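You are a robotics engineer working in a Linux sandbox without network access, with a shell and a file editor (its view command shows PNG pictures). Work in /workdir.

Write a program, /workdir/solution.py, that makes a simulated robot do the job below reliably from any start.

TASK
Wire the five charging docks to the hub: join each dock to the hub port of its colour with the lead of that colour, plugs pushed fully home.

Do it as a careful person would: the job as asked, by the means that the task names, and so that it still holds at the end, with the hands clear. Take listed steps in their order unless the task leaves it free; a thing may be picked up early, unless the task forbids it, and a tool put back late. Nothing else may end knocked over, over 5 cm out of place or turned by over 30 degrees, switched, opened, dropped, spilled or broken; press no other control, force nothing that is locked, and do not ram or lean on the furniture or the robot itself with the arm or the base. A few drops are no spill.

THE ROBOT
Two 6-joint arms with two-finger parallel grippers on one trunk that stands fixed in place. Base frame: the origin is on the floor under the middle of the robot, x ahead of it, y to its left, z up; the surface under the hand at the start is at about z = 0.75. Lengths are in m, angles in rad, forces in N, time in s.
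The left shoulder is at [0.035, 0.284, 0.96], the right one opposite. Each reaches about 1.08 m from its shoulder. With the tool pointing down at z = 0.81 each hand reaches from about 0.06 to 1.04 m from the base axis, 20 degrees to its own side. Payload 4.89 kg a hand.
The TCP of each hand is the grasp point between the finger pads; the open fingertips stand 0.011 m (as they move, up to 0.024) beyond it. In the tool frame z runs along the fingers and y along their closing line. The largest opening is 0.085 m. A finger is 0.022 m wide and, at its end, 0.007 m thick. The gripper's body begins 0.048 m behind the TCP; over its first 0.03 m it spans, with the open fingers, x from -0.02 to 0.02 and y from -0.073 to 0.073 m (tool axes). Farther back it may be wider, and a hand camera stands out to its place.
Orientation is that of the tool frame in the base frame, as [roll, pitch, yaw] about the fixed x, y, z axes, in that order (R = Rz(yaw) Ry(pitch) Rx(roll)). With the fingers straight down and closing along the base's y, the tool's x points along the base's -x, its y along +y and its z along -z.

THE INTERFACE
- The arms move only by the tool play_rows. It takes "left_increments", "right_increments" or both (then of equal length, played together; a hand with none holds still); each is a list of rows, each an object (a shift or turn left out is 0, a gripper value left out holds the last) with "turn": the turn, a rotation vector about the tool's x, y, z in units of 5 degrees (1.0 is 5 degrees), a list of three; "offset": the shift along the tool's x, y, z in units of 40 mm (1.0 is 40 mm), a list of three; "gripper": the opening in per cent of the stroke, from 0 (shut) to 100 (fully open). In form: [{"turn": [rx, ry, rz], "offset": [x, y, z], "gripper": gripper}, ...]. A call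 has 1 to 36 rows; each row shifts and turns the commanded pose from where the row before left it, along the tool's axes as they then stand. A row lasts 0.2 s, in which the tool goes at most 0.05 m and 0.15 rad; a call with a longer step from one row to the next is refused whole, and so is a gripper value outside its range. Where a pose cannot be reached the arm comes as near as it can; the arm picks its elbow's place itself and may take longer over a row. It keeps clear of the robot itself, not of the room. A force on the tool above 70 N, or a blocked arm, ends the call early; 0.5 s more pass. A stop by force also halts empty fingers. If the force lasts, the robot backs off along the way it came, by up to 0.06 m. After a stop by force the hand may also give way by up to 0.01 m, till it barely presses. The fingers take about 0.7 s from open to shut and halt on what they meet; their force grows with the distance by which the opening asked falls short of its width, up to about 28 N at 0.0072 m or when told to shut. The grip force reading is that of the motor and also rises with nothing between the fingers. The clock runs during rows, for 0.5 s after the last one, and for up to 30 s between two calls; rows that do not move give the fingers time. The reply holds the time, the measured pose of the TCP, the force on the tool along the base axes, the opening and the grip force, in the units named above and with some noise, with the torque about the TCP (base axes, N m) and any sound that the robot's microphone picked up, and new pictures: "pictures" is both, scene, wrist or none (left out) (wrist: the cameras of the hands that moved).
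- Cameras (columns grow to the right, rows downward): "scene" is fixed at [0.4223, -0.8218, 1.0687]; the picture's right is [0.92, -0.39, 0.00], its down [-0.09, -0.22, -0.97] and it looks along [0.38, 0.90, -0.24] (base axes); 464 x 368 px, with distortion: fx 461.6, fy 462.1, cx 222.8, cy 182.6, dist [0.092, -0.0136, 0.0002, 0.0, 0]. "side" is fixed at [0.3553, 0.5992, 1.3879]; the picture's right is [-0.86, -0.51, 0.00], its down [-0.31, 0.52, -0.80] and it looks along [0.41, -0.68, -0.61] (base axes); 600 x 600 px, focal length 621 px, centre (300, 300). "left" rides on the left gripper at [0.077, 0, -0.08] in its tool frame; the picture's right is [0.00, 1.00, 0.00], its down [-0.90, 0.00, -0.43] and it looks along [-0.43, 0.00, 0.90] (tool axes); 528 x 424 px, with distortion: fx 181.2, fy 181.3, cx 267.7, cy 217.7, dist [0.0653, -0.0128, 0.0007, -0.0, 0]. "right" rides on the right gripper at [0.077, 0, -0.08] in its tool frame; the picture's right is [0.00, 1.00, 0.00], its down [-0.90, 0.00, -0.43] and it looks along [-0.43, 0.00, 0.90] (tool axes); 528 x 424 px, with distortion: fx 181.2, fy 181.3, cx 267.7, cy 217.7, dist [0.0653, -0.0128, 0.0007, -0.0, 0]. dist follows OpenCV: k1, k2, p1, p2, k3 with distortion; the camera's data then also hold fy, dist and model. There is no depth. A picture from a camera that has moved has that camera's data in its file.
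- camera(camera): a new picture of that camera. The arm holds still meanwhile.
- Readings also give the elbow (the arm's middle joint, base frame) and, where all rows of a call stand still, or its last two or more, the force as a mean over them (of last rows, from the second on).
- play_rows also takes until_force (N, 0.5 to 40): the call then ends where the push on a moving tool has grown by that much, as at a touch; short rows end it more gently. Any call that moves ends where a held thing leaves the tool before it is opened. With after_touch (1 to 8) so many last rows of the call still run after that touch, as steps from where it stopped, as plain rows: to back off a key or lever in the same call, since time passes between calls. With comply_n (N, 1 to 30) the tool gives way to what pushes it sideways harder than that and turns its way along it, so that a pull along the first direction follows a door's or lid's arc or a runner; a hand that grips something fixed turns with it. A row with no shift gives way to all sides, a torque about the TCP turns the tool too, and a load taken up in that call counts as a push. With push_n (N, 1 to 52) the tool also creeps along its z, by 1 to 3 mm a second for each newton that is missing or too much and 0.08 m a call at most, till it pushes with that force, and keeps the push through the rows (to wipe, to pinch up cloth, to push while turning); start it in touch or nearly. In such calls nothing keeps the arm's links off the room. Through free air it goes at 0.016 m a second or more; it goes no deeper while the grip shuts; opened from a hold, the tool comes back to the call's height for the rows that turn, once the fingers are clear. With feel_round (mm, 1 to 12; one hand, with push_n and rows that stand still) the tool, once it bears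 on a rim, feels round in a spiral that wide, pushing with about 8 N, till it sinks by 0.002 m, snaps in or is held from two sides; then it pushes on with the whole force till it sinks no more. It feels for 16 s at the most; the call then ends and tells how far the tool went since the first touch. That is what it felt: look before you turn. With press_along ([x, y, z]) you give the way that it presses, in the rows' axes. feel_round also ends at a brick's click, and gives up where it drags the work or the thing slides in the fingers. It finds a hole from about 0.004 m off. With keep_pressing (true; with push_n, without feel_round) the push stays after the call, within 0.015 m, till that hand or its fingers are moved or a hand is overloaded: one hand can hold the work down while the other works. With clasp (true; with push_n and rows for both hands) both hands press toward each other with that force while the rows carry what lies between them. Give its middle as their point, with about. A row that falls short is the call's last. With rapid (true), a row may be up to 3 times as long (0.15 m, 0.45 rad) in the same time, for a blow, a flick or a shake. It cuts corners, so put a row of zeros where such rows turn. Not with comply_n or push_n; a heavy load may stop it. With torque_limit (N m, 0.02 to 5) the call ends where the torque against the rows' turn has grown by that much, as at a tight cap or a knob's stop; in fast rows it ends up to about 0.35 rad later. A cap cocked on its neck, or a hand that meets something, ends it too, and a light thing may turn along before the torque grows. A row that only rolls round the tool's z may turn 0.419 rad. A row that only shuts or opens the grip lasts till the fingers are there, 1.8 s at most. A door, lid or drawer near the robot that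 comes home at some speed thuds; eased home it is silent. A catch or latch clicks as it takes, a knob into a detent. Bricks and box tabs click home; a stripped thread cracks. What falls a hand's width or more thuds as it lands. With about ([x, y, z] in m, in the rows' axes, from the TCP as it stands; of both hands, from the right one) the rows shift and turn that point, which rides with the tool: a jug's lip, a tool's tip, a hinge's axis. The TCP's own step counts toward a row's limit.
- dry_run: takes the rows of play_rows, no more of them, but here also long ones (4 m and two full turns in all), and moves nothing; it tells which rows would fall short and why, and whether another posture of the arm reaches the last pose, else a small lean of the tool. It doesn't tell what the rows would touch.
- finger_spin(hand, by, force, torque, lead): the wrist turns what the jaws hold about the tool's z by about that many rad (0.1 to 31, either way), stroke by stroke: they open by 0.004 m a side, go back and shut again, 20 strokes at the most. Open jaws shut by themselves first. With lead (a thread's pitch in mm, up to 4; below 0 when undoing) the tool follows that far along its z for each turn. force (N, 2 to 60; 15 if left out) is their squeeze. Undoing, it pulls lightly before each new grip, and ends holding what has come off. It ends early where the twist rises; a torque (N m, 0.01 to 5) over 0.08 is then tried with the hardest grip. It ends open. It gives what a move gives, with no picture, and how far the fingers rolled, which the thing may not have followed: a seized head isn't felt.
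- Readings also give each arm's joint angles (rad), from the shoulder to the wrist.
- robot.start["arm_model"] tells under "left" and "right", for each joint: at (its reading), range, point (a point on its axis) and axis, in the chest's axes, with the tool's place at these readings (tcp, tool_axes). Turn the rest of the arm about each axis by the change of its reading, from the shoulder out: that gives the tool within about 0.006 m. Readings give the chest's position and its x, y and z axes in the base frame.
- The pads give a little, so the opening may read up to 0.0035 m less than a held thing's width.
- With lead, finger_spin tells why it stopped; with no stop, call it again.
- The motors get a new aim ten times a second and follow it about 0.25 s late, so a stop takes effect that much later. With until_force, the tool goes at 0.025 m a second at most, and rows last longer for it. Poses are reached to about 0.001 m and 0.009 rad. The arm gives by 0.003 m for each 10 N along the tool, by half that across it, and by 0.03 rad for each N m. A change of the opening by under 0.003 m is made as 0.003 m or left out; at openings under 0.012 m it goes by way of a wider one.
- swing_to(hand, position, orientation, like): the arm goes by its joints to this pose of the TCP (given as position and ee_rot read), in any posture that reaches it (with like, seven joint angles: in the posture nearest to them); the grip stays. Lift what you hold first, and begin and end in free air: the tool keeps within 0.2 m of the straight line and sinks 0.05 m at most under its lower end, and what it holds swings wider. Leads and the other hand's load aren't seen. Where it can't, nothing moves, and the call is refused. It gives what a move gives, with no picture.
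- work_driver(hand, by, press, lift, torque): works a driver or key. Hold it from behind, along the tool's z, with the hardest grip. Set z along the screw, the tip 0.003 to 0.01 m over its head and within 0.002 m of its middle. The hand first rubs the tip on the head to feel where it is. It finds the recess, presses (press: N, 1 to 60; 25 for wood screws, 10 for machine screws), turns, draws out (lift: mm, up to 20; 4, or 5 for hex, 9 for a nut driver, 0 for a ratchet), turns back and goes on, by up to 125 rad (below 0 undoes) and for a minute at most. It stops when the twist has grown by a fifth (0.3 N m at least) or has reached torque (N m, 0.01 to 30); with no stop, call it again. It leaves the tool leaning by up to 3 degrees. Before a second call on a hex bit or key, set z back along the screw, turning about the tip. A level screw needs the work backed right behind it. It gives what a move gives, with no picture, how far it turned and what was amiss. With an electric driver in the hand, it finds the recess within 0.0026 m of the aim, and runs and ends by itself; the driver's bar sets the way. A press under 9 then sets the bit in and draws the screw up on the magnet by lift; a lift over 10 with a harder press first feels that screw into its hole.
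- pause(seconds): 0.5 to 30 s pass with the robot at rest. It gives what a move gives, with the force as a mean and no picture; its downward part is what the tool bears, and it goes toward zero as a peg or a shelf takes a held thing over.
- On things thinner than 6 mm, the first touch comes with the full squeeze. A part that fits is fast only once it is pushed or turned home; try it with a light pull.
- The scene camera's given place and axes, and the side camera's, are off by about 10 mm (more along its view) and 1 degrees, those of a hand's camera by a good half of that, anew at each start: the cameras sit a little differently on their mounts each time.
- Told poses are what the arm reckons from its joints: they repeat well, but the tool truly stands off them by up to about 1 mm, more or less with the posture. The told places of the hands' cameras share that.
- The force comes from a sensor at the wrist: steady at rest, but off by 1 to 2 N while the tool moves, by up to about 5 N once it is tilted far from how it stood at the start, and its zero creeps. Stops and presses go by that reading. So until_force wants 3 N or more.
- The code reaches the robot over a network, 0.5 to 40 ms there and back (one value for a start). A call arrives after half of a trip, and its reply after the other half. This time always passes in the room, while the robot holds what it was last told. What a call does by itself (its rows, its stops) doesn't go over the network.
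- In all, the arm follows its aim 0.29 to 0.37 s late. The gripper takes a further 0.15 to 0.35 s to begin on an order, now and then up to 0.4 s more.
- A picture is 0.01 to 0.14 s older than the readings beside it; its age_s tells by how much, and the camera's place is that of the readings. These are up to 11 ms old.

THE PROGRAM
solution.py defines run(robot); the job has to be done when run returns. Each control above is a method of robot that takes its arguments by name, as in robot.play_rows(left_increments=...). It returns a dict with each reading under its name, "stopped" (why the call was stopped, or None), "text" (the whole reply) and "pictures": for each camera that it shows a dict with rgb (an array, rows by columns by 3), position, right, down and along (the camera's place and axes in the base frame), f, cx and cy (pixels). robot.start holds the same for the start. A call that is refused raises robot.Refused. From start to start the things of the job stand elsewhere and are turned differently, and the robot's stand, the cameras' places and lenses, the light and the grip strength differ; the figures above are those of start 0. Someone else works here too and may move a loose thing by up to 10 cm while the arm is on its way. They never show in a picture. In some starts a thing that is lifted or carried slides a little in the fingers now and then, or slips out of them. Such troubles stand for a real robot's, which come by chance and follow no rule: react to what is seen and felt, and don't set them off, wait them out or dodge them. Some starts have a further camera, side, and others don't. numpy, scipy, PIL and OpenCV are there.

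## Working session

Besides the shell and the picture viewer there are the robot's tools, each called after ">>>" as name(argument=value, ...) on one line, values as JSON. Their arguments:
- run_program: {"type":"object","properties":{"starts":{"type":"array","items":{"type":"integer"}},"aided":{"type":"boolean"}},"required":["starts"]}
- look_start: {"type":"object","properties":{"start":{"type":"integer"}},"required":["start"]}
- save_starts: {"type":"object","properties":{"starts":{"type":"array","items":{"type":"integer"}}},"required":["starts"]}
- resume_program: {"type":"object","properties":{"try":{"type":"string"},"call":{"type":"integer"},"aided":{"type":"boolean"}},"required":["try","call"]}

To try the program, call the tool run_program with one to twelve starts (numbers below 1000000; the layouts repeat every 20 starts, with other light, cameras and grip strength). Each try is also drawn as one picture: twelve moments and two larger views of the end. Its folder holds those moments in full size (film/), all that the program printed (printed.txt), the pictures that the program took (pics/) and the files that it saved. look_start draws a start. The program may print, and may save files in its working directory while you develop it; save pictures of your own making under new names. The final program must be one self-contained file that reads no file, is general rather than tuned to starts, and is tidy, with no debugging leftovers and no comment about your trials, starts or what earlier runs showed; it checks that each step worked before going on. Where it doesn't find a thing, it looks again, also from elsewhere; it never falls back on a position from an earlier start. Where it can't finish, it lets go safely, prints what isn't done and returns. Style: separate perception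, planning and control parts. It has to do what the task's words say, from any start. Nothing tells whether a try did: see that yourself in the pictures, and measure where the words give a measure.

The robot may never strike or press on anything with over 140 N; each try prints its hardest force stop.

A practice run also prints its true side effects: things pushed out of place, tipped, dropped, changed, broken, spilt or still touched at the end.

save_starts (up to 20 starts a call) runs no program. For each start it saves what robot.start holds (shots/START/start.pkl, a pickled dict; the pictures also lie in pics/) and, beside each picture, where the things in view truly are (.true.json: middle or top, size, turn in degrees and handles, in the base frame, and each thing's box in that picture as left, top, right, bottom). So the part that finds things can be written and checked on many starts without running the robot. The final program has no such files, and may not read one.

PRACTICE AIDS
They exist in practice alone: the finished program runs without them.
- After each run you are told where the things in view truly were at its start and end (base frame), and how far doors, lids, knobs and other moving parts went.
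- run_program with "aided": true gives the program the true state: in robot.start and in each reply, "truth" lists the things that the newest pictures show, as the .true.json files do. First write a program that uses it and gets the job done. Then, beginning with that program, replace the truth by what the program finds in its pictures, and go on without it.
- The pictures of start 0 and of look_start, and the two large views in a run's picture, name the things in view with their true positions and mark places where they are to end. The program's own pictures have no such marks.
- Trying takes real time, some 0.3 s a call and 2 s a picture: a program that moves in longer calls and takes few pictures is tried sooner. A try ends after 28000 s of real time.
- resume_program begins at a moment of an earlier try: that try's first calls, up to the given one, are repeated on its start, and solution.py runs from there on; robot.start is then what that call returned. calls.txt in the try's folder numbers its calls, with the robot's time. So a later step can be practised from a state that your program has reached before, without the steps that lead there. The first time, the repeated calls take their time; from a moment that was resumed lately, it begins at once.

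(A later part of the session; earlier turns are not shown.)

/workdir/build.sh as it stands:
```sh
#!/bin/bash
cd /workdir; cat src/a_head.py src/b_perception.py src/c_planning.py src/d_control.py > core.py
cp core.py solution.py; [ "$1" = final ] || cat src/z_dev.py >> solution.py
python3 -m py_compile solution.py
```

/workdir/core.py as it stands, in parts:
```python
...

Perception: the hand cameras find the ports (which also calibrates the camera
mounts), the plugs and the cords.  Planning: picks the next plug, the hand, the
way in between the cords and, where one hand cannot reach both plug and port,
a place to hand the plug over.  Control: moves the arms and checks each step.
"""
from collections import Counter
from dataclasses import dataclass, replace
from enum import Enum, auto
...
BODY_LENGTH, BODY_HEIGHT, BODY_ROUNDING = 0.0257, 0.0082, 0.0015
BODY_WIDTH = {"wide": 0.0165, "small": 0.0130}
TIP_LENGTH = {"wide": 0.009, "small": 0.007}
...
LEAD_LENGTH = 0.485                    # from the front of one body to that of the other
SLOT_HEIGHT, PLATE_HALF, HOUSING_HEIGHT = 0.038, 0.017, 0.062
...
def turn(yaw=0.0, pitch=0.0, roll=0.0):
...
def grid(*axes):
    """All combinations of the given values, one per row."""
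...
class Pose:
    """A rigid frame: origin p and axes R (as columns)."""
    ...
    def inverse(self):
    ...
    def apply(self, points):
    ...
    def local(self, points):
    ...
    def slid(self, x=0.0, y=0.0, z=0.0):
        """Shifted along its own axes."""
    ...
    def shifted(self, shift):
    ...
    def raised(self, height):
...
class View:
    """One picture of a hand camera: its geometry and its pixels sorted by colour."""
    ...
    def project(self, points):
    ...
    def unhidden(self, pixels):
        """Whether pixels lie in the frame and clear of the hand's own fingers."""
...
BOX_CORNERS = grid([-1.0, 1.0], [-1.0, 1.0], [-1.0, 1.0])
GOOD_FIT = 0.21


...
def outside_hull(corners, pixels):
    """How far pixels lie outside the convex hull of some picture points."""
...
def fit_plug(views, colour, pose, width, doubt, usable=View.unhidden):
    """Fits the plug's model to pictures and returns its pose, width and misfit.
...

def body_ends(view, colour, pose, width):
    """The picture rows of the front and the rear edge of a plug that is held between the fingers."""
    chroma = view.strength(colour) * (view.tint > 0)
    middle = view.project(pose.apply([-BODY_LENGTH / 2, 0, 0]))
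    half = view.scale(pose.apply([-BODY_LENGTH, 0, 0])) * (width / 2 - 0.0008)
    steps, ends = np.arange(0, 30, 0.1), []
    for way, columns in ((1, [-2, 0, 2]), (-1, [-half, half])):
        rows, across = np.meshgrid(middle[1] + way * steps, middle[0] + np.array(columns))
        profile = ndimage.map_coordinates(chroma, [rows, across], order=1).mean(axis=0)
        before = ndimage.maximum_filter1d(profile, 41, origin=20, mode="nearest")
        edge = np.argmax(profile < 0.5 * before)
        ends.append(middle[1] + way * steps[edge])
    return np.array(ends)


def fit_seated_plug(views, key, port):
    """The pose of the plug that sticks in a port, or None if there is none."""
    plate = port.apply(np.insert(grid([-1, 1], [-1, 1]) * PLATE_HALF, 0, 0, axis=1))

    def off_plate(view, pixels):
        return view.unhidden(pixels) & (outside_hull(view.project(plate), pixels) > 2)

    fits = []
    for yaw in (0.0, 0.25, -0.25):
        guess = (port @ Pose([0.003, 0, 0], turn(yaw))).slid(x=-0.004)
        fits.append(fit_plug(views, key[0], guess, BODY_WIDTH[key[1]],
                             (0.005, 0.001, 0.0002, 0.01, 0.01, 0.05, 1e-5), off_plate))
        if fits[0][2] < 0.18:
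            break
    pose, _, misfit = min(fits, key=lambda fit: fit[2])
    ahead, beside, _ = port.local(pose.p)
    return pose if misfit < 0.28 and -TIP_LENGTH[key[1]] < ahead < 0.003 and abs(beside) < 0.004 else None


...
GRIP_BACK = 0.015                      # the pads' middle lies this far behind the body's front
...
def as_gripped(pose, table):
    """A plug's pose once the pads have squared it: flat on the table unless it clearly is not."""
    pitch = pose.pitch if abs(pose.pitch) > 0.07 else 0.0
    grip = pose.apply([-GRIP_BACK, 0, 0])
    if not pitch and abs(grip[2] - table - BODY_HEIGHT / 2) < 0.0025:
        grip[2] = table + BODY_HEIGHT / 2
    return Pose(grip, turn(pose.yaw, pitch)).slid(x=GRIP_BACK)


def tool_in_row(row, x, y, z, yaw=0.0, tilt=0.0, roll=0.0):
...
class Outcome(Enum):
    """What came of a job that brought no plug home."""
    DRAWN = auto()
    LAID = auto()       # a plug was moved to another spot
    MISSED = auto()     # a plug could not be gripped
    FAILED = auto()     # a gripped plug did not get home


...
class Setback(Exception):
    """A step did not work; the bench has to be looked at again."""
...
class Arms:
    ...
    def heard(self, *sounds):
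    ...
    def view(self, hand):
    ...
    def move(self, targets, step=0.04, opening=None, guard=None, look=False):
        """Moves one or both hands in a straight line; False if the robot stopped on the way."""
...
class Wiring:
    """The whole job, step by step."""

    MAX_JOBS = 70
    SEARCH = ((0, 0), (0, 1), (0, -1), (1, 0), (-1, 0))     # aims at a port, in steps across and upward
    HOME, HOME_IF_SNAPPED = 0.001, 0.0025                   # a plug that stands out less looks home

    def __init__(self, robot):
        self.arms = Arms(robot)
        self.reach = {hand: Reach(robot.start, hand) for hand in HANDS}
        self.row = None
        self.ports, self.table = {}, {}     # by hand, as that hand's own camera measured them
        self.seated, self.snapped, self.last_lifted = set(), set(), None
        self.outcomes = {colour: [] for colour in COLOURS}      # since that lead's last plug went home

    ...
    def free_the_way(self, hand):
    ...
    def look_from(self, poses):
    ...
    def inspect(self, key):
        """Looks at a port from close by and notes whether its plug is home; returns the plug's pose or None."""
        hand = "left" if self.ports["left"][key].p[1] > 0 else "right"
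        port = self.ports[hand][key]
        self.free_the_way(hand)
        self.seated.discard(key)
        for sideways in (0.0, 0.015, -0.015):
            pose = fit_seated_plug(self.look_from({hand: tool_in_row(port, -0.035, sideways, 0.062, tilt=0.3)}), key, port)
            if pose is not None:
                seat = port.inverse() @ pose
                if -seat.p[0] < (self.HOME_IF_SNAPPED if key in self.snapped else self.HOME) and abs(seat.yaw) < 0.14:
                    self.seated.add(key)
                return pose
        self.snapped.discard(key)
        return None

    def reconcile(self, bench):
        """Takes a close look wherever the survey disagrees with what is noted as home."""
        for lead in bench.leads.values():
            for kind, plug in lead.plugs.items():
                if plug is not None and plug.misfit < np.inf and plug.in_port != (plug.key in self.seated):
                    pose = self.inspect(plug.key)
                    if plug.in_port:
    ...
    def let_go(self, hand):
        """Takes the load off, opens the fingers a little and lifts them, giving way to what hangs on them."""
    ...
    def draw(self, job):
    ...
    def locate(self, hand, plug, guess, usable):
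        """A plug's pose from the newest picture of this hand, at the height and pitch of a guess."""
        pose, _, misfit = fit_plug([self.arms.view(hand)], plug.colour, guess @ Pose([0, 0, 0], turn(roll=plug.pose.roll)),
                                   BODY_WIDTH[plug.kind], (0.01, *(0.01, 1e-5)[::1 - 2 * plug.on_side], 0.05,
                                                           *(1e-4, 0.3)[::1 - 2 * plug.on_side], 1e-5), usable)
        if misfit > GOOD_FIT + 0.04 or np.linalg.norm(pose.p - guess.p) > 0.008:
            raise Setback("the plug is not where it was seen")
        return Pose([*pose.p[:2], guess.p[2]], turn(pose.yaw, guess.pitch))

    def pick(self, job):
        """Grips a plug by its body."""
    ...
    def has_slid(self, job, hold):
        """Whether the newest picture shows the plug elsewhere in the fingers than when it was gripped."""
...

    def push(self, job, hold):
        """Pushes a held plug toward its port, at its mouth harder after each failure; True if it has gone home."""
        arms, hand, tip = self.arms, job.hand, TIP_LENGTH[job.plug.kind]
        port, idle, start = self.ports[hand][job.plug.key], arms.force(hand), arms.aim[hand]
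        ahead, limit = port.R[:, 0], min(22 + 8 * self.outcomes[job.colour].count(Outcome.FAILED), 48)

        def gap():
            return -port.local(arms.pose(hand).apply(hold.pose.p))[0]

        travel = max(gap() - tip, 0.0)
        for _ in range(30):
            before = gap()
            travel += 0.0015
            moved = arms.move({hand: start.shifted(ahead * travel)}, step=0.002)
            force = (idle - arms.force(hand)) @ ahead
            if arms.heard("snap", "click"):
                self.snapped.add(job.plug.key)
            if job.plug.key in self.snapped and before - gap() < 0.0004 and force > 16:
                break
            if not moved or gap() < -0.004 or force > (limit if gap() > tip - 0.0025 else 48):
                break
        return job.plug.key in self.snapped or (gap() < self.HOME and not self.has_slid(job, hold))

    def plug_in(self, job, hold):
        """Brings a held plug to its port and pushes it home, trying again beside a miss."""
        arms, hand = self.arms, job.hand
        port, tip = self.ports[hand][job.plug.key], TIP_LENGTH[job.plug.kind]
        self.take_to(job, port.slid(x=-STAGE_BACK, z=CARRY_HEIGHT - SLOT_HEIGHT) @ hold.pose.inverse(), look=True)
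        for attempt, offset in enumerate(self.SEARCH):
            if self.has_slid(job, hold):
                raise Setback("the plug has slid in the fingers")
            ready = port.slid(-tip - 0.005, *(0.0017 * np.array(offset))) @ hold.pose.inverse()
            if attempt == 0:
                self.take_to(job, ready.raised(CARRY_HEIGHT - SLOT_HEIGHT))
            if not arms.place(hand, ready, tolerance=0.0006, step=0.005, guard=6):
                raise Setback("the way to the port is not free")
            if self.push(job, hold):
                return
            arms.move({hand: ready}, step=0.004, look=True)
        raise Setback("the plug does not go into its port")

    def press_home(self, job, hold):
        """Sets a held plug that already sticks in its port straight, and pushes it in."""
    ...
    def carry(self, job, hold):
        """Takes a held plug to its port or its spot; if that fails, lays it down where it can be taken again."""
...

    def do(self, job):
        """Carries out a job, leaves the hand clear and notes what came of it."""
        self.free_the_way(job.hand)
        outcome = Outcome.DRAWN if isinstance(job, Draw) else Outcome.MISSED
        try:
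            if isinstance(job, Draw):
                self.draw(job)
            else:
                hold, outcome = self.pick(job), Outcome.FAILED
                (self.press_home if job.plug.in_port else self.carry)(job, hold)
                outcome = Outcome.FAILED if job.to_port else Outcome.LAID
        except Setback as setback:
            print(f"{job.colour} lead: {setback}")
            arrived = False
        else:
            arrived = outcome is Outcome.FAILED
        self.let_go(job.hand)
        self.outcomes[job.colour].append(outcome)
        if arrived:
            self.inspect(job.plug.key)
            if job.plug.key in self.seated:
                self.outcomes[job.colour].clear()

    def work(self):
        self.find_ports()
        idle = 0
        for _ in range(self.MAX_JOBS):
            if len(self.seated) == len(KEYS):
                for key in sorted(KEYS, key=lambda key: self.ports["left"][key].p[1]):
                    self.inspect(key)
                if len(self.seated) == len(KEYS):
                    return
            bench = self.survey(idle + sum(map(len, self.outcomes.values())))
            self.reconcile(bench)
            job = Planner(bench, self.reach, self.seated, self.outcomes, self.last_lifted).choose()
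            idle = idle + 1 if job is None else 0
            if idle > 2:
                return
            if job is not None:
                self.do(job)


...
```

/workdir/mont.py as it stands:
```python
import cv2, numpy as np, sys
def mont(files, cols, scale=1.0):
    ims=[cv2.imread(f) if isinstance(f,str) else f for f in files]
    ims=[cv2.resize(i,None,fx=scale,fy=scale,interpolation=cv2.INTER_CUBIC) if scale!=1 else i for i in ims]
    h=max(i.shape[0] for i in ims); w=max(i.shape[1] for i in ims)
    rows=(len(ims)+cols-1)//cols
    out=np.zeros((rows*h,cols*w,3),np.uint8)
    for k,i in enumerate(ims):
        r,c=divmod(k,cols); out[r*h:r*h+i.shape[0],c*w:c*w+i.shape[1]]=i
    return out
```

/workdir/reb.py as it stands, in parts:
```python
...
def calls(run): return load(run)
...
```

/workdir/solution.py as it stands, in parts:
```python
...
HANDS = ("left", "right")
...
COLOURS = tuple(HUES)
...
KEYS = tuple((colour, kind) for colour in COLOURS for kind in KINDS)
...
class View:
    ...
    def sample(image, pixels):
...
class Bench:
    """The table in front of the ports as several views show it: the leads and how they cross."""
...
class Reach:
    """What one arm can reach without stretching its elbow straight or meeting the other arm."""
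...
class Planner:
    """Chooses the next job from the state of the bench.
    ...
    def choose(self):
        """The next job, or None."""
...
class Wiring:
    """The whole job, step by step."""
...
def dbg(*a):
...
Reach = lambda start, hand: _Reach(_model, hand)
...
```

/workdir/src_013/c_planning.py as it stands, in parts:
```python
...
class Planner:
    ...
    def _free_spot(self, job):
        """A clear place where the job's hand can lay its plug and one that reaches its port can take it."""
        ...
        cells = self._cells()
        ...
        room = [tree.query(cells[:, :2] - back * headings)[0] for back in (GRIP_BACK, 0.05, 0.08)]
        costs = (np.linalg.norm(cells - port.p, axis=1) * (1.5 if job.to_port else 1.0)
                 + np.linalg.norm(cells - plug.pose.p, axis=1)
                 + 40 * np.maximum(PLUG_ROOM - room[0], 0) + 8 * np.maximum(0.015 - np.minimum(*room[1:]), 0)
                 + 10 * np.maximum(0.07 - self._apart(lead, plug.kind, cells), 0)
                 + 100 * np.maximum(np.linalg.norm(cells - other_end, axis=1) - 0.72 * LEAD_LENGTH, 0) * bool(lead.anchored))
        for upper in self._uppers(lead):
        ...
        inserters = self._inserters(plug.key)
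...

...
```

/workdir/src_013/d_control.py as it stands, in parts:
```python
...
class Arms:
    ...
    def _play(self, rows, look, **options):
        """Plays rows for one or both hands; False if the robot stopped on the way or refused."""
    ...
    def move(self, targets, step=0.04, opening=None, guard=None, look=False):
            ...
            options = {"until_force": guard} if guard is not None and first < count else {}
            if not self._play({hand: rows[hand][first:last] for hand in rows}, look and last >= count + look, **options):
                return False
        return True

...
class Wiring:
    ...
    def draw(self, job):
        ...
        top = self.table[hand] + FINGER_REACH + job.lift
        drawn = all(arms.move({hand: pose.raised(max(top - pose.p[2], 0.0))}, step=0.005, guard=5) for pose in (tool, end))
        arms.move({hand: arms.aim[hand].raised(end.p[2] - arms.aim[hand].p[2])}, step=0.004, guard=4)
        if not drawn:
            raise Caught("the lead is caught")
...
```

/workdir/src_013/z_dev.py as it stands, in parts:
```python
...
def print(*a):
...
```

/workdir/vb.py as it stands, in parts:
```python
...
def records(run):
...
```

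```bash
cd /workdir; ./build.sh; cat rl.py | head -30; cat t11.py | head -40; python3 - <<'EOF'
import glob,re
rows=[]
for r in sorted(glob.glob('runs/01[123]_*')):
    L=open(r+'/log.txt').read().split('\n')
    for i,l in enumerate(L):
        if 'CARRY' in l:
            m=re.search(r'CARRY (\w+) (\w+) \(([-\d.]+) ([-\d.]+) ([-\d.]+) \| y([-\d.]+) p([-\d.]+)',l)
            t=re.search(r'T\((\d+) (-?\d+) (\d+) \| y(-?\d+) t(\d+)',L[i+1])
            h=[x for x in L[i+1:i+8] if 'slid' in x]
            th=re.search(r't(\d+) h',h[0]).group(1) if h and '-> port' in l else None
            if t: rows.append((r[5:],l.split()[0],m.group(1),m.group(2),float(m.group(6)),float(m.group(7)),90-int(t.group(5)),float(m.group(5)),int(t.group(3)),th))
print(len(rows))
for x in rows:
    if abs(x[5])>3 or abs(x[6])>2 or (x[9] and abs(int(x[9])-90)>2): print(*x)
EOF
```

```text
import pickle, cv2, numpy as np, sys
from mont import mont
def load(run):
    out=[]
    with open(f"runs/{run}/calls.pkl","rb") as f:
        while True:
            try: out.append(pickle.load(f))
            except EOFError: break
    return out
def pic(call, cam):
    p=call[2]["pictures"][cam]; return {**p,"rgb":cv2.imdecode(p["rgb"],1)}
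def show(calls, nums, name, cols=3, scale=1.0, cams=("left","right","scene","side"), crop=None):
    ims=[]
    for n in nums:
        for cam in calls[n][2]["pictures"]:
            if cam in cams:
                im=pic(calls[n],cam)["rgb"][...,::-1].copy()
                if crop: im=im[crop[0]:crop[1],crop[2]:crop[3]].copy()
                cv2.putText(im,f"{n} {cam}",(4,14),0,0.45,(255,255,255),1); ims.append(im)
    cv2.imwrite(f"v/{name}.png",mont(ims,cols,scale))
if __name__=="__main__":
    c=load(sys.argv[1]); show(c,[int(x) for x in sys.argv[3].split(",")],sys.argv[2],int(sys.argv[4]) if len(sys.argv)>4 else 3, float(sys.argv[5]) if len(sys.argv)>5 else 1.0)
import re,sys,numpy as np
for run in sys.argv[1:]:
    cur=None
    for l in open(f"runs/{run}/log.txt"):
        if "CARRY" in l: cur=l.split()[3:5]
        m=re.search(r"locate \((\S+) (\S+) (\S+) \| y(\S+).*?f(\S+) T\((\S+) (\S+) (\S+) \| y(\S+)",l)
        if m:
            v=list(map(float,m.groups())); e=np.hypot(v[0]-v[5],v[1]-v[6])
            if e>2.2: print(run,cur,l.strip())
214
011_start0 [157 wide yellow -42.2 2.6 3 753.4 755 87
011_start0 [391 small blue 79.3 -0.8 0 754.5 754 93
011_start5 [387 wide red -69.4 -6.0 0 757.1 754 85
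011_start7 [306 wide yellow -98.8 -6.3 0 756.9 754 83
011_start7 [433 small blue 73.2 -3.7 0 757.0 754 90
011_start9 [193 wide red -55.4 -4.7 0 756.6 754 85
012_start1 [67 wide orange 18.8 -0.5 0 754.5 754 93
012_start1 [134 wide red -83.4 -5.3 0 756.7 754 86
012_start1 [418 wide blue -7.3 2.8 3 754.5 755 88
012_start10 [158 small yellow 6.4 5.7 5 754.0 756 90
012_start10 [373 small blue 78.6 -5.5 0 755.8 754 89
012_start11 [282 wide orange 73.5 -3.4 0 757.0 754 90
012_start11 [338 wide blue 5.9 -0.9 0 755.7 754 93
012_start2 [173 small blue 81.7 -3.7 0 756.1 754 90
012_start3 [135 wide yellow -63.2 -4.4 0 756.1 754 86
012_start4 [134 wide yellow -56.2 1.3 4 754.3 755 87
012_start4 [267 wide orange 74.0 -3.4 0 756.0 754 90
012_start4 [356 small blue 65.1 -3.1 0 755.0 754 90
012_start6 [133 wide yellow -76.4 -5.0 0 756.1 754 85
012_start6 [291 wide orange 89.6 -1.1 0 754.9 754 93
012_start6 [361 small blue 94.3 -0.6 0 755.7 754 96
013_start12 [151 small yellow 3.7 4.5 5 755.5 755 90
013_start12 [274 wide orange 62.8 -3.4 0 756.1 754 90
013_start12 [342 small blue 73.4 -3.3 0 756.1 754 94
013_start14 [132 wide orange 54.4 5.9 7 755.8 756 89
013_start14 [283 wide yellow -100.4 -3.3 0 756.3 754 90
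013_start14 [372 small blue 74.0 -4.4 0 756.9 754 86
013_start16 [194 small blue 65.4 -4.0 2 757.4 755 88
013_start17 [151 wide yellow -74.4 -3.4 0 755.6 754 90
013_start18 [68 wide red -40.7 -3.2 0 755.4 754 90
013_start18 [155 wide yellow -83.7 -5.4 0 755.9 754 85
```

```bash
cd /workdir; cat > t18.py <<'EOF'
from reb import *
import glob,re
def fit2(views,key,port,zd,pd):
    plate = port.apply(np.insert(grid([-1, 1], [-1, 1]) * PLATE_HALF, 0, 0, axis=1))
    def off_plate(view, pixels): return view.unhidden(pixels) & (outside_hull(view.project(plate), pixels) > 2)
    return fit_plug(views, key[0], port.slid(x=-0.001), BODY_WIDTH[key[1]], (0.005, 0.001, zd, 0.01, pd, 0.05, 1e-5), off_plate)
out=[]
for run in sorted(x[5:] for x in glob.glob('runs/01[123]_*')):
    c=calls(run); r=records(run)[-1]; row=Pose(*r["row"])
    S=[(int(l.split()[0][1:]),eval(l[l.index("("):l.index(")")+1]),l) for l in open(f"runs/{run}/log.txt") if " seat " in l][-10:]
    V={n:View(pic(c[n],"right"),r["mount"]["right"],True) for n,k,l in S[2:7]}
    for i in range(2,7):
        n,key,l=S[i]; port=Pose(r["ports"]["right"][key],row.R); m=S[i+1 if i<6 else i-1][0]
        t=int(re.search(r" t(\d+)",l).group(1)); tx=int(re.search(r"T\((\d+)",l).group(1)); res=[]
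        for views,zd,pd in (([V[n]],2e-4,0.01),([V[n],V[m]],2e-4,0.01),([V[n],V[m]],2e-3,0.05)):
            p,_,f=fit2(views,key,port,zd,pd); s=port.inverse()@p; res+=[-s.p[0]*1e3,s.p[2]*1e3,np.degrees(s.pitch),f]
        out.append([tx,t]+res)
        if abs(t-90)>1 or tx<900: print(run,key,tx,t,np.round(res,2))
out=np.array(out); ok=(out[:,0]==900)&(abs(out[:,1]-90)<=1); print(ok.sum(),out[ok].mean(0).round(2),out[ok].std(0).round(2),out[ok].max(0).round(2),sep="\n")
EOF
python3 t18.py
```

```text
011_start0 ('yellow', 'wide') 900 88 [-1.14 -0.    0.03  0.07 -0.56  0.15  0.79  0.11  0.93  1.5   1.51  0.07]
011_start5 ('red', 'wide') 900 86 [-0.9   0.01  0.    0.09 -0.6   0.08  0.42  0.1   0.5   1.64  0.23  0.08]
012_start1 ('blue', 'wide') 900 87 [-0.89  0.   -0.01  0.07 -0.77  0.07  0.43  0.11  0.57  1.48  0.89  0.08]
012_start1 ('red', 'wide') 900 88 [-0.72 -0.    0.04  0.08 -0.46  0.06  0.41  0.09  0.4   0.71  1.47  0.07]
012_start10 ('orange', 'wide') 900 93 [ 0.89 -0.01  0.    0.06  0.51 -0.04 -0.36  0.07  0.24  0.06 -1.63  0.06]
012_start11 ('blue', 'wide') 900 92 [ 0.93 -0.01 -0.07  0.1   0.41 -0.03 -0.44  0.11 -0.56 -0.69 -1.85  0.1 ]
012_start4 ('yellow', 'wide') 900 88 [ 0.34  0.03 -0.03  0.14  0.42  0.09  0.35  0.14  1.3   1.55 -0.3   0.12]
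012_start6 ('orange', 'wide') 900 94 [ 1.56  0.01 -0.01  0.07  0.94 -0.11 -0.79  0.1   0.34 -0.45 -2.55  0.07]
012_start6 ('yellow', 'wide') 900 88 [-0.87  0.02  0.03  0.08 -0.5   0.15  0.75  0.1   0.58  1.53  0.64  0.07]
013_start13 ('orange', 'wide') 900 88 [-0.62  0.01 -0.    0.08 -0.54  0.06  0.32  0.08 -0.03  0.66  0.63  0.07]
013_start14 ('orange', 'wide') 899 91 [ 1.83  0.01 -0.03  0.09  1.51  0.02 -0.15  0.09  1.55  0.65 -1.6   0.09]
89
[ 9.000e+02  9.011e+01 -5.000e-02  1.000e-02 -2.000e-02  9.000e-02
 -4.000e-02  2.000e-02 -1.000e-02  9.000e-02  1.600e-01  5.700e-01
 -7.600e-01  8.000e-02]
[0.   0.61 0.41 0.01 0.02 0.02 0.36 0.03 0.18 0.02 0.52 0.52 0.64 0.02]
[9.00e+02 9.10e+01 9.20e-01 3.00e-02 2.00e-02 1.30e-01 1.00e+00 1.20e-01
 4.40e-01 1.30e-01 1.59e+00 1.89e+00 7.30e-01 1.20e-01]
```

```bash
cd /workdir; grep -h " seat " runs/01[123]_*/log.txt | grep -o " f0\.[0-9]*" | sort | uniq -c | tail -8
python3 - <<'EOF'
import re
def sub(path, old, new):
    s=open(path).read(); assert s.count(old)==1, (path, old, s.count(old)); open(path,'w').write(s.replace(old,new))
A,B,C,D=('src/a_head.py','src/b_perception.py','src/c_planning.py','src/d_control.py')

sub(A,'''Perception: the hand cameras find the ports (which also calibrates the camera
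mounts), the plugs and the cords.  Planning: picks the next plug, the hand, the
way in between the cords and, where one hand cannot reach both plug and port,
a place to hand the plug over.  Control: moves the arms and checks each step.
"""''','''Perception: the hand cameras find the ports (which also calibrates the camera
mounts), trace the cords, fit the plugs and tell which lead lies on which.
Planning: picks the next job: to carry a plug to its port or to a place where
the other hand can take it, to unhook two leads, or to draw a lead along the
table until its plugs lie free.
Control: moves the arms, checks each step and looks again after every job.
"""''')

sub(C,'''    """A plug's pose once the pads have squared it: flat on the table unless it clearly is not."""
    pitch = pose.pitch if abs(pose.pitch) > 0.07 else 0.0
    grip = pose.apply([-GRIP_BACK, 0, 0])
    if not pitch and abs(grip[2] - table - BODY_HEIGHT / 2) < 0.0025:
''','''    """A plug's pose once the pads have squared it: flat on the table unless it clearly is not.

    A cord readily lifts a plug's rear, but hardly its tip, so the latter takes more to be believed.
    """
    pitch = 0.0 if -0.15 < pose.pitch < 0.04 else pose.pitch
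    grip = pose.apply([-GRIP_BACK, 0, 0])
    if not pitch and grip[2] - table - BODY_HEIGHT / 2 < 0.0042:
''')
sub(C,'''    """What came of a job that brought no plug home."""
    DRAWN = auto()
    LAID = auto()       # a plug was moved to another spot
    MISSED = auto()     # a plug could not be gripped
    FAILED = auto()     # a gripped plug did not get home
''','''    """What came of a job."""
    DRAWN = auto()
    LAID = auto()       # a plug was moved to another spot
    MISSED = auto()     # a plug could not be gripped
    FAILED = auto()     # a gripped plug did not get where it should
    PUSHED = auto()     # a plug went into its port
''')

sub(B,'''def body_ends(view, colour, pose, width):''','''def find_again(view, plug, guess, usable):
    """A known plug's pose in one picture, at the height and pitch of a guess; None if it is not there."""
    if plug.on_side:
        doubt = 0.01, 1e-5, 0.01, 0.05, 0.3, 1e-4, 1e-5
    else:
        doubt = 0.01, 0.01, 1e-5, 0.05, 1e-4, 0.3, 1e-5
    rolled = guess @ Pose([0, 0, 0], turn(roll=plug.pose.roll))
    pose, _, misfit = fit_plug([view], plug.colour, rolled, BODY_WIDTH[plug.kind], doubt, usable)
    if misfit > POOR_FIT or np.linalg.norm(pose.p - guess.p) > 0.008:
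        return None
    return Pose([*pose.p[:2], guess.p[2]], turn(pose.yaw, guess.pitch))


def body_ends(view, colour, pose, width):''')
sub(B,'GOOD_FIT = 0.21\n','GOOD_FIT, POOR_FIT = 0.21, 0.25\n')
sub(B,'''    return pose if misfit < 0.28 and -TIP_LENGTH''','''    return pose if misfit < POOR_FIT and -TIP_LENGTH''')

sub(D,'''        """A plug's pose from the newest picture of this hand, at the height and pitch of a guess."""
        pose, _, misfit = fit_plug([self.arms.view(hand)], plug.colour, guess @ Pose([0, 0, 0], turn(roll=plug.pose.roll)),
                                   BODY_WIDTH[plug.kind], (0.01, *(0.01, 1e-5)[::1 - 2 * plug.on_side], 0.05,
                                                           *(1e-4, 0.3)[::1 - 2 * plug.on_side], 1e-5), usable)
        if misfit > GOOD_FIT + 0.04 or np.linalg.norm(pose.p - guess.p) > 0.008:
            raise Setback("the plug is not where it was seen")
        return Pose([*pose.p[:2], guess.p[2]], turn(pose.yaw, guess.pitch))
''','''        """A plug's pose from the newest picture of this hand."""
        pose = find_again(self.arms.view(hand), plug, guess, usable)
        if pose is None:
            raise Setback("the plug is not where it was seen")
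        return pose
''')
sub(D,'''    HOME, HOME_IF_SNAPPED = 0.001, 0.0025                   # a plug that stands out less looks home
''','''    HOME, HOME_IF_PROVEN = 0.0012, 0.0025                   # a plug that stands out less looks home
    PUSH_AT_MOUTH, PUSH_AFTER_SNAP, HARDEST_PUSH = 22, 26, 48
''')
sub(D,'''        """Looks at a port from close by and notes whether its plug is home; returns the plug's pose or None."""
        hand = "left" if self.ports["left"][key].p[1] > 0 else "right"
        port = self.ports[hand][key]
        self.free_the_way(hand)
        self.seated.discard(key)
        for sideways in (0.0, 0.015, -0.015):
            pose = fit_seated_plug(self.look_from({hand: tool_in_row(port, -0.035, sideways, 0.062, tilt=0.3)}), key, port)
            if pose is not None:
                seat = port.inverse() @ pose
                if -seat.p[0] < (self.HOME_IF_SNAPPED if key in self.snapped else self.HOME) and abs(seat.yaw) < 0.14:
                    self.seated.add(key)
                return pose
        self.snapped.discard(key)
        return None
''','''        """Looks at a port from close by and notes whether its plug is home; returns the plug's pose or None."""
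        hand = "left" if self.ports["left"][key].p[1] > 0 else "right"
        port, outcomes, was_home = self.ports[hand][key], self.outcomes[key[0]], key in self.seated
        proven = key in self.snapped and (was_home or outcomes.count(Outcome.PUSHED) > 1)
        self.free_the_way(hand)
        self.seated.discard(key)
        for back, aside in ((0.035, 0.018), (0.055, 0.010)):
            views = [self.look_from({hand: tool_in_row(port, -back, y, 0.062, tilt=0.3)})[0] for y in (-aside, aside)]
            pose = fit_seated_plug(views, key, port)
            if pose is not None:
                break
        else:
            self.snapped.discard(key)
            return None
        seat = port.inverse() @ pose
        if -seat.p[0] < (self.HOME_IF_PROVEN if proven else self.HOME) and abs(seat.yaw) < 0.14:
            self.seated.add(key)
            if not was_home:
                outcomes.clear()
        return pose
''')
s=open(D).read()
a=s.index('    def push(self, job, hold):'); b=s.index('    def plug_in(self')
s=s[:a]+'''    def push(self, job, hold):
        """Pushes a held plug into its port and on past the snap, harder after each failure; True if it is in."""
        arms, hand, key, tip = self.arms, job.hand, job.plug.key, TIP_LENGTH[job.plug.kind]
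        port, idle, start = self.ports[hand][key], arms.force(hand), arms.aim[hand]
        harder = 8 * sum(outcome in (Outcome.FAILED, Outcome.PUSHED) for outcome in self.outcomes[job.colour])

        def gap():
            return -port.local(arms.pose(hand).apply(hold.pose.p))[0]

        ahead, peak = port.R[:, 0], 0.0
        for travel in max(gap() - tip, 0.0) + 0.0015 * np.arange(1, 31):
            moved = arms.move({hand: start.shifted(ahead * travel)}, step=0.002)
            force = (idle - arms.force(hand)) @ ahead
            if arms.heard("snap", "click"):
                self.snapped.add(key)
            if key in self.snapped:
                limit = max(self.PUSH_AFTER_SNAP + harder, peak + 6)
            else:
                peak = max(peak, force)
                limit = self.PUSH_AT_MOUTH + harder if gap() > tip - 0.0025 else self.HARDEST_PUSH
            if not moved or gap() < -0.004 or force > min(limit, self.HARDEST_PUSH):
                break
        return key in self.snapped or (gap() < self.HOME and not self.has_slid(job, hold))

'''+s[b:]
a=s.index('    def do(self, job):'); b=s.index('    def work(self):')
s=s[:a]+'''    def attempt(self, job):
        """Carries out a job and tells what came of it."""
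        if_it_fails = Outcome.DRAWN if isinstance(job, Draw) else Outcome.MISSED
        try:
            if isinstance(job, Draw):
                self.draw(job)
                return Outcome.DRAWN
            hold = self.pick(job)
            if_it_fails = Outcome.FAILED
            if job.plug.in_port:
                self.press_home(job, hold)
                return Outcome.PUSHED
            self.carry(job, hold)
            return Outcome.PUSHED if job.to_port else Outcome.LAID
        except Setback as setback:
            print(f"{job.colour} lead: {setback}")
            return if_it_fails

    def do(self, job):
        """Attempts a job, leaves the hand clear and checks a plug that went in."""
        self.free_the_way(job.hand)
        outcome = self.attempt(job)
        self.let_go(job.hand)
        self.outcomes[job.colour].append(outcome)
        if outcome is Outcome.PUSHED:
            self.inspect(job.plug.key)

'''+s[b:]
open(D,'w').write(s)
EOF
./build.sh; awk 'length>120{print FILENAME":"FNR": "length}' src/[a-d]*.py; python3 -m pyflakes core.py 2>&1 | head
```

```text
     79  f0.07
     91  f0.08
     87  f0.09
     53  f0.10
     36  f0.11
     15  f0.12
     11  f0.13
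      1  f0.14
src/c_planning.py:294: 125
src/d_control.py:78: 121
src/d_control.py:261: 123
python3.13: No module named pyflakes
```

```bash
cd /workdir; python3 - <<'EOF'
def sub(path, old, new):
    s=open(path).read(); assert s.count(old)==1, (path, old, s.count(old)); open(path,'w').write(s.replace(old,new))
C,D=('src/c_planning.py','src/d_control.py')
sub(C,'''        costs = (np.linalg.norm(cells - port.p, axis=1) * (1.5 if job.to_port else 1.0)
''','''        stretch = np.linalg.norm(cells - other_end, axis=1) - 0.72 * LEAD_LENGTH
        costs = (np.linalg.norm(cells - port.p, axis=1) * (1.5 if job.to_port else 1.0)
''')
sub(C,'''100 * np.maximum(np.linalg.norm(cells - other_end, axis=1) - 0.72 * LEAD_LENGTH, 0) * bool''','''100 * np.maximum(stretch, 0) * bool''')
sub(D,'''            if not self._play({hand: rows[hand][first:last] for hand in rows}, look and last >= count + look, **options):
''','''            part = {hand: rows[hand][first:last] for hand in rows}
            if not self._play(part, look and last >= count + look, **options):
''')
sub(D,'''        drawn = all(arms.move({hand: pose.raised(max(top - pose.p[2], 0.0))}, step=0.005, guard=5) for pose in (tool, end))
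''','''        drawn = all(arms.move({hand: pose.raised(max(top - pose.p[2], 0.0))}, step=0.005, guard=5)
                    for pose in (tool, end))
''')
EOF
./build.sh; awk 'length>120{print FILENAME":"FNR": "length}' src/[a-d]*.py; nproc; sed -n 1,40p vb.py; cat vis.py | head -30
```

```text
2
"""python3 vb.py RUN [first last] : draws the surveys of a run with the jobs that followed"""
from vis import *
import types
def records(run):
    out=[]
    with open(f"runs/{run}/bench.pkl","rb") as f:
        while True:
            try: r=pickle.load(f)
            except EOFError: break
            if "job" in r: out[-1]["jobs"].append(r["job"])
            else: r["jobs"]=[]; out.append(r)
    return out
def rebuild(r):
    b=types.SimpleNamespace(row=Pose(*r["row"])); b.ports={k:Pose(p,b.row.R) for k,p in r["ports"]["right"].items()}
    b.leads={c:Lead(c,pts,{k:None if p is None else Plug(**{**p,"pose":Pose(*p["pose"])}) for k,p in pl.items()}) for c,(pts,pl) in r["leads"].items()}
    b.crossings=[Crossing(*x) for x in r["crossings"]]; return b
def render(r,S=480):
    b=rebuild(r); im=np.full((int(0.53*S),int(1.07*S),3),40,np.uint8); Q=lambda p:(int((0.49-p[1])*S),int((0.915-p[0])*S))
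    cv2.line(im,Q([0.572,0.6]),Q([0.572,-0.6]),(90,90,90),1)
    for k,p in b.ports.items(): cv2.circle(im,Q(p.p),3,BGR[k[0]],-1 if k in r["seated"] else 1)
    for c,L in b.leads.items():
        for p in L.points: cv2.circle(im,Q(p),1 if p[2]<0.765 else 2,BGR[c],-1)
        for k,p in L.plugs.items():
            if p is not None and not p.in_port:
                q=p.pose.apply(np.array([[0,1,0],[0,-1,0],[-1,-1,0],[-1,1,0]])*[BODY_LENGTH,BODY_WIDTH[k]/2,0])
                cv2.polylines(im,[np.array([Q(x) for x in q])],True,(255,255,255) if p.misfit<1 else (255,0,255),1)
            t=r["truth"].get(f"{k} {c} plug")
            if t and (p is None or np.linalg.norm(p.pose.apply([-0.0135,0,0])-t["centre"])>0.006): cv2.drawMarker(im,Q(t["centre"]),BGR[c],1,9)
    for x in b.crossings: cv2.circle(im,Q(x.point),5,BGR[x.upper],1)
    for j in r["jobs"]:
        if "pinch" in j: cv2.arrowedLine(im,Q(j["pinch"][0]),Q(j["pinch"][0]+j["shift"]),(255,255,0),1,tipLength=0.1)
        else: cv2.arrowedLine(im,Q(j["at"]),Q(b.ports[j["key"]].p if j["to_port"] else j["spot"]),(255,255,255),1,tipLength=0.05)
    cv2.putText(im,str(r["n"]),(2,im.shape[0]-5),0,0.45,(255,255,255)); return im
if __name__=="__main__":
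    R=records(sys.argv[1]); a,z=(int(sys.argv[2]),int(sys.argv[3])) if len(sys.argv)>3 else (0,9999)
    cv2.imwrite("v/a.png",mont([render(r) for r in R if a<=r["n"]<=z],3))
from tr import *
def predict(L,p,shift,lift):
    nodes=L.points[np.rint(np.linspace(0,len(L.points)-1,NODES)).astype(int),:2]; i=np.argmin(np.linalg.norm((nodes[1:]+nodes[:-1])/2-p[:2],axis=1)); n=round(np.linalg.norm(shift)/0.015)
    drag=np.minimum(np.abs(np.arange(NODES)-i-0.5)*LEAD_LENGTH/NODES/(0.065+1.6*lift),1)**4
    for kind,end in zip(KINDS,([0,1],[-1,-2])): drag[end]=100 if kind in L.anchored else 6*drag[end]
    return list(trailed(nodes,drag[None],np.array([i]),shift[None,:2]/n,n))[-1][0]
def drawjob(im,P,j,S=600):
    Q=lambda p:(int(300-p[1]*S),int((0.91-p[0])*S))
    cv2.line(im,Q([0.572,0.6]),Q([0.572,-0.6]),(90,90,90),1)
    for k,p in P.ports.items(): cv2.circle(im,Q(p.p),3,BGR[k[0]],-1)
    if isinstance(j,Carry):
        cv2.arrowedLine(im,Q(j.plug.pose.p),Q(P.ports[j.plug.key].p if j.to_port else j.spot.p),(255,255,255),1,tipLength=0.05); cv2.drawMarker(im,Q(j.spot.p),(255,255,255),0,6)
    elif j is not None:
        sh=predict(P.leads[j.colour],j.pinch.p,j.shift,j.lift)
        cv2.polylines(im,[np.array([Q(p) for p in sh])],False,tuple(int(0.5*v+120) for v in BGR[j.colour]),1)
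        cv2.arrowedLine(im,Q(j.pinch.p),Q(j.pinch.p+j.shift),(255,255,255),1,tipLength=0.1)
if __name__=="__main__":
    from collections import Counter
    ims=[]
    for s in (0,2,5,9):
        V,row,ports,c=bench7(s or 1); b=Bench(V,row,ports,set())
        if s==0:
            import reb; b=reb.rebench('009_start0',reb.records('009_start0')[0])
        reach={h:Reach(c[0][2],h) for h in HANDS}
        P=Planner(b,reach,set(),{c:[] for c in COLOURS},None); im=drawb(b,str(s)+" "+" ".join(l.colour for l in P._order())); t=time.time(); drawjob(im,P,P.choose()); print(time.time()-t); ims.append(im)
    cv2.imwrite("v/a.png",mont(ims,2))
```

```bash
cd /workdir; cat > fuzz.py <<'EOF'
from reb import *
import glob,random,traceback,time,warnings
warnings.simplefilter("error",RuntimeWarning)
random.seed(int(sys.argv[1])); t0=time.time(); n=0
runs=sorted(x[5:] for x in glob.glob('runs/0[01][1239]_start*') if not x[5:].startswith('00') or x[5:].startswith('009'))
while time.time()-t0<float(sys.argv[2]):
    run=random.choice(runs); c=calls(run); reach={h:Reach(c[0][2],h) for h in HANDS}
    for r in random.sample(records(run),4):
        first=r["n"]-r["nviews"]//2+1
        V=[View(pic(c[i],h),r["mount"][h]+np.random.randn(6)*random.choice([0,0,0.001,0.004]),True) for i in range(first,first+6) for h in c[i][2]["pictures"]]
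        V=random.sample(V,random.choice([2,4,6,9,12])); row=Pose(*r["row"])
        seated=set(r["seated"])^set(random.sample(KEYS,random.choice([0,0,1,3])))
        outcomes={k:random.choices(list(Outcome),k=random.choice([0,0,2,5,11])) for k in COLOURS}
        try:
            b=Bench(V,row,{k:Pose(p,row.R) for k,p in r["ports"]["right"].items()},seated)
            j=Planner(b,reach,seated,outcomes,random.choice(COLOURS+(None,))).choose(); n+=1
        except Exception: print(run,r["n"],len(V),"".join(traceback.format_exc().splitlines(True)[-7:]),flush=True)
print("ok",n)
EOF
(OMP_NUM_THREADS=1 nohup python3 fuzz.py 1 1500 > fuzz1.txt 2>&1 &)
./build.sh; cat >> solution.py <<'EOF'
_take, _count = Wiring.take_to, [0]
def _faulty(s, job, target, look=False):
    if look:
        _count[0] += 1
        if _count[0] in (2, 5, 9):
            a, h = s.arms, job.hand; now = a.aim[h]; share = {2: 0.5, 5: 0.9, 9: 0.3}[_count[0]]
            mid = Pose(now.p + share * (target.p - now.p), now.R)
            a.move({h: mid}, step=0.012, guard=6)
            if _count[0] != 5: a.move({h: mid.shifted([-0.01, 0, -0.015]) @ Pose([0, 0, 0], turn(roll=0.9))}, step=0.005, guard=6)
            a.grip(h, 0.04); a.move({h: mid.raised(0.02)}); a.grip(h, 0.0); dbg("INJECTED DROP")
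            raise Setback("the plug slipped out")
    return _take(s, job, target, look)
Wiring.take_to = _faulty
EOF
```

```text
(no output)
```

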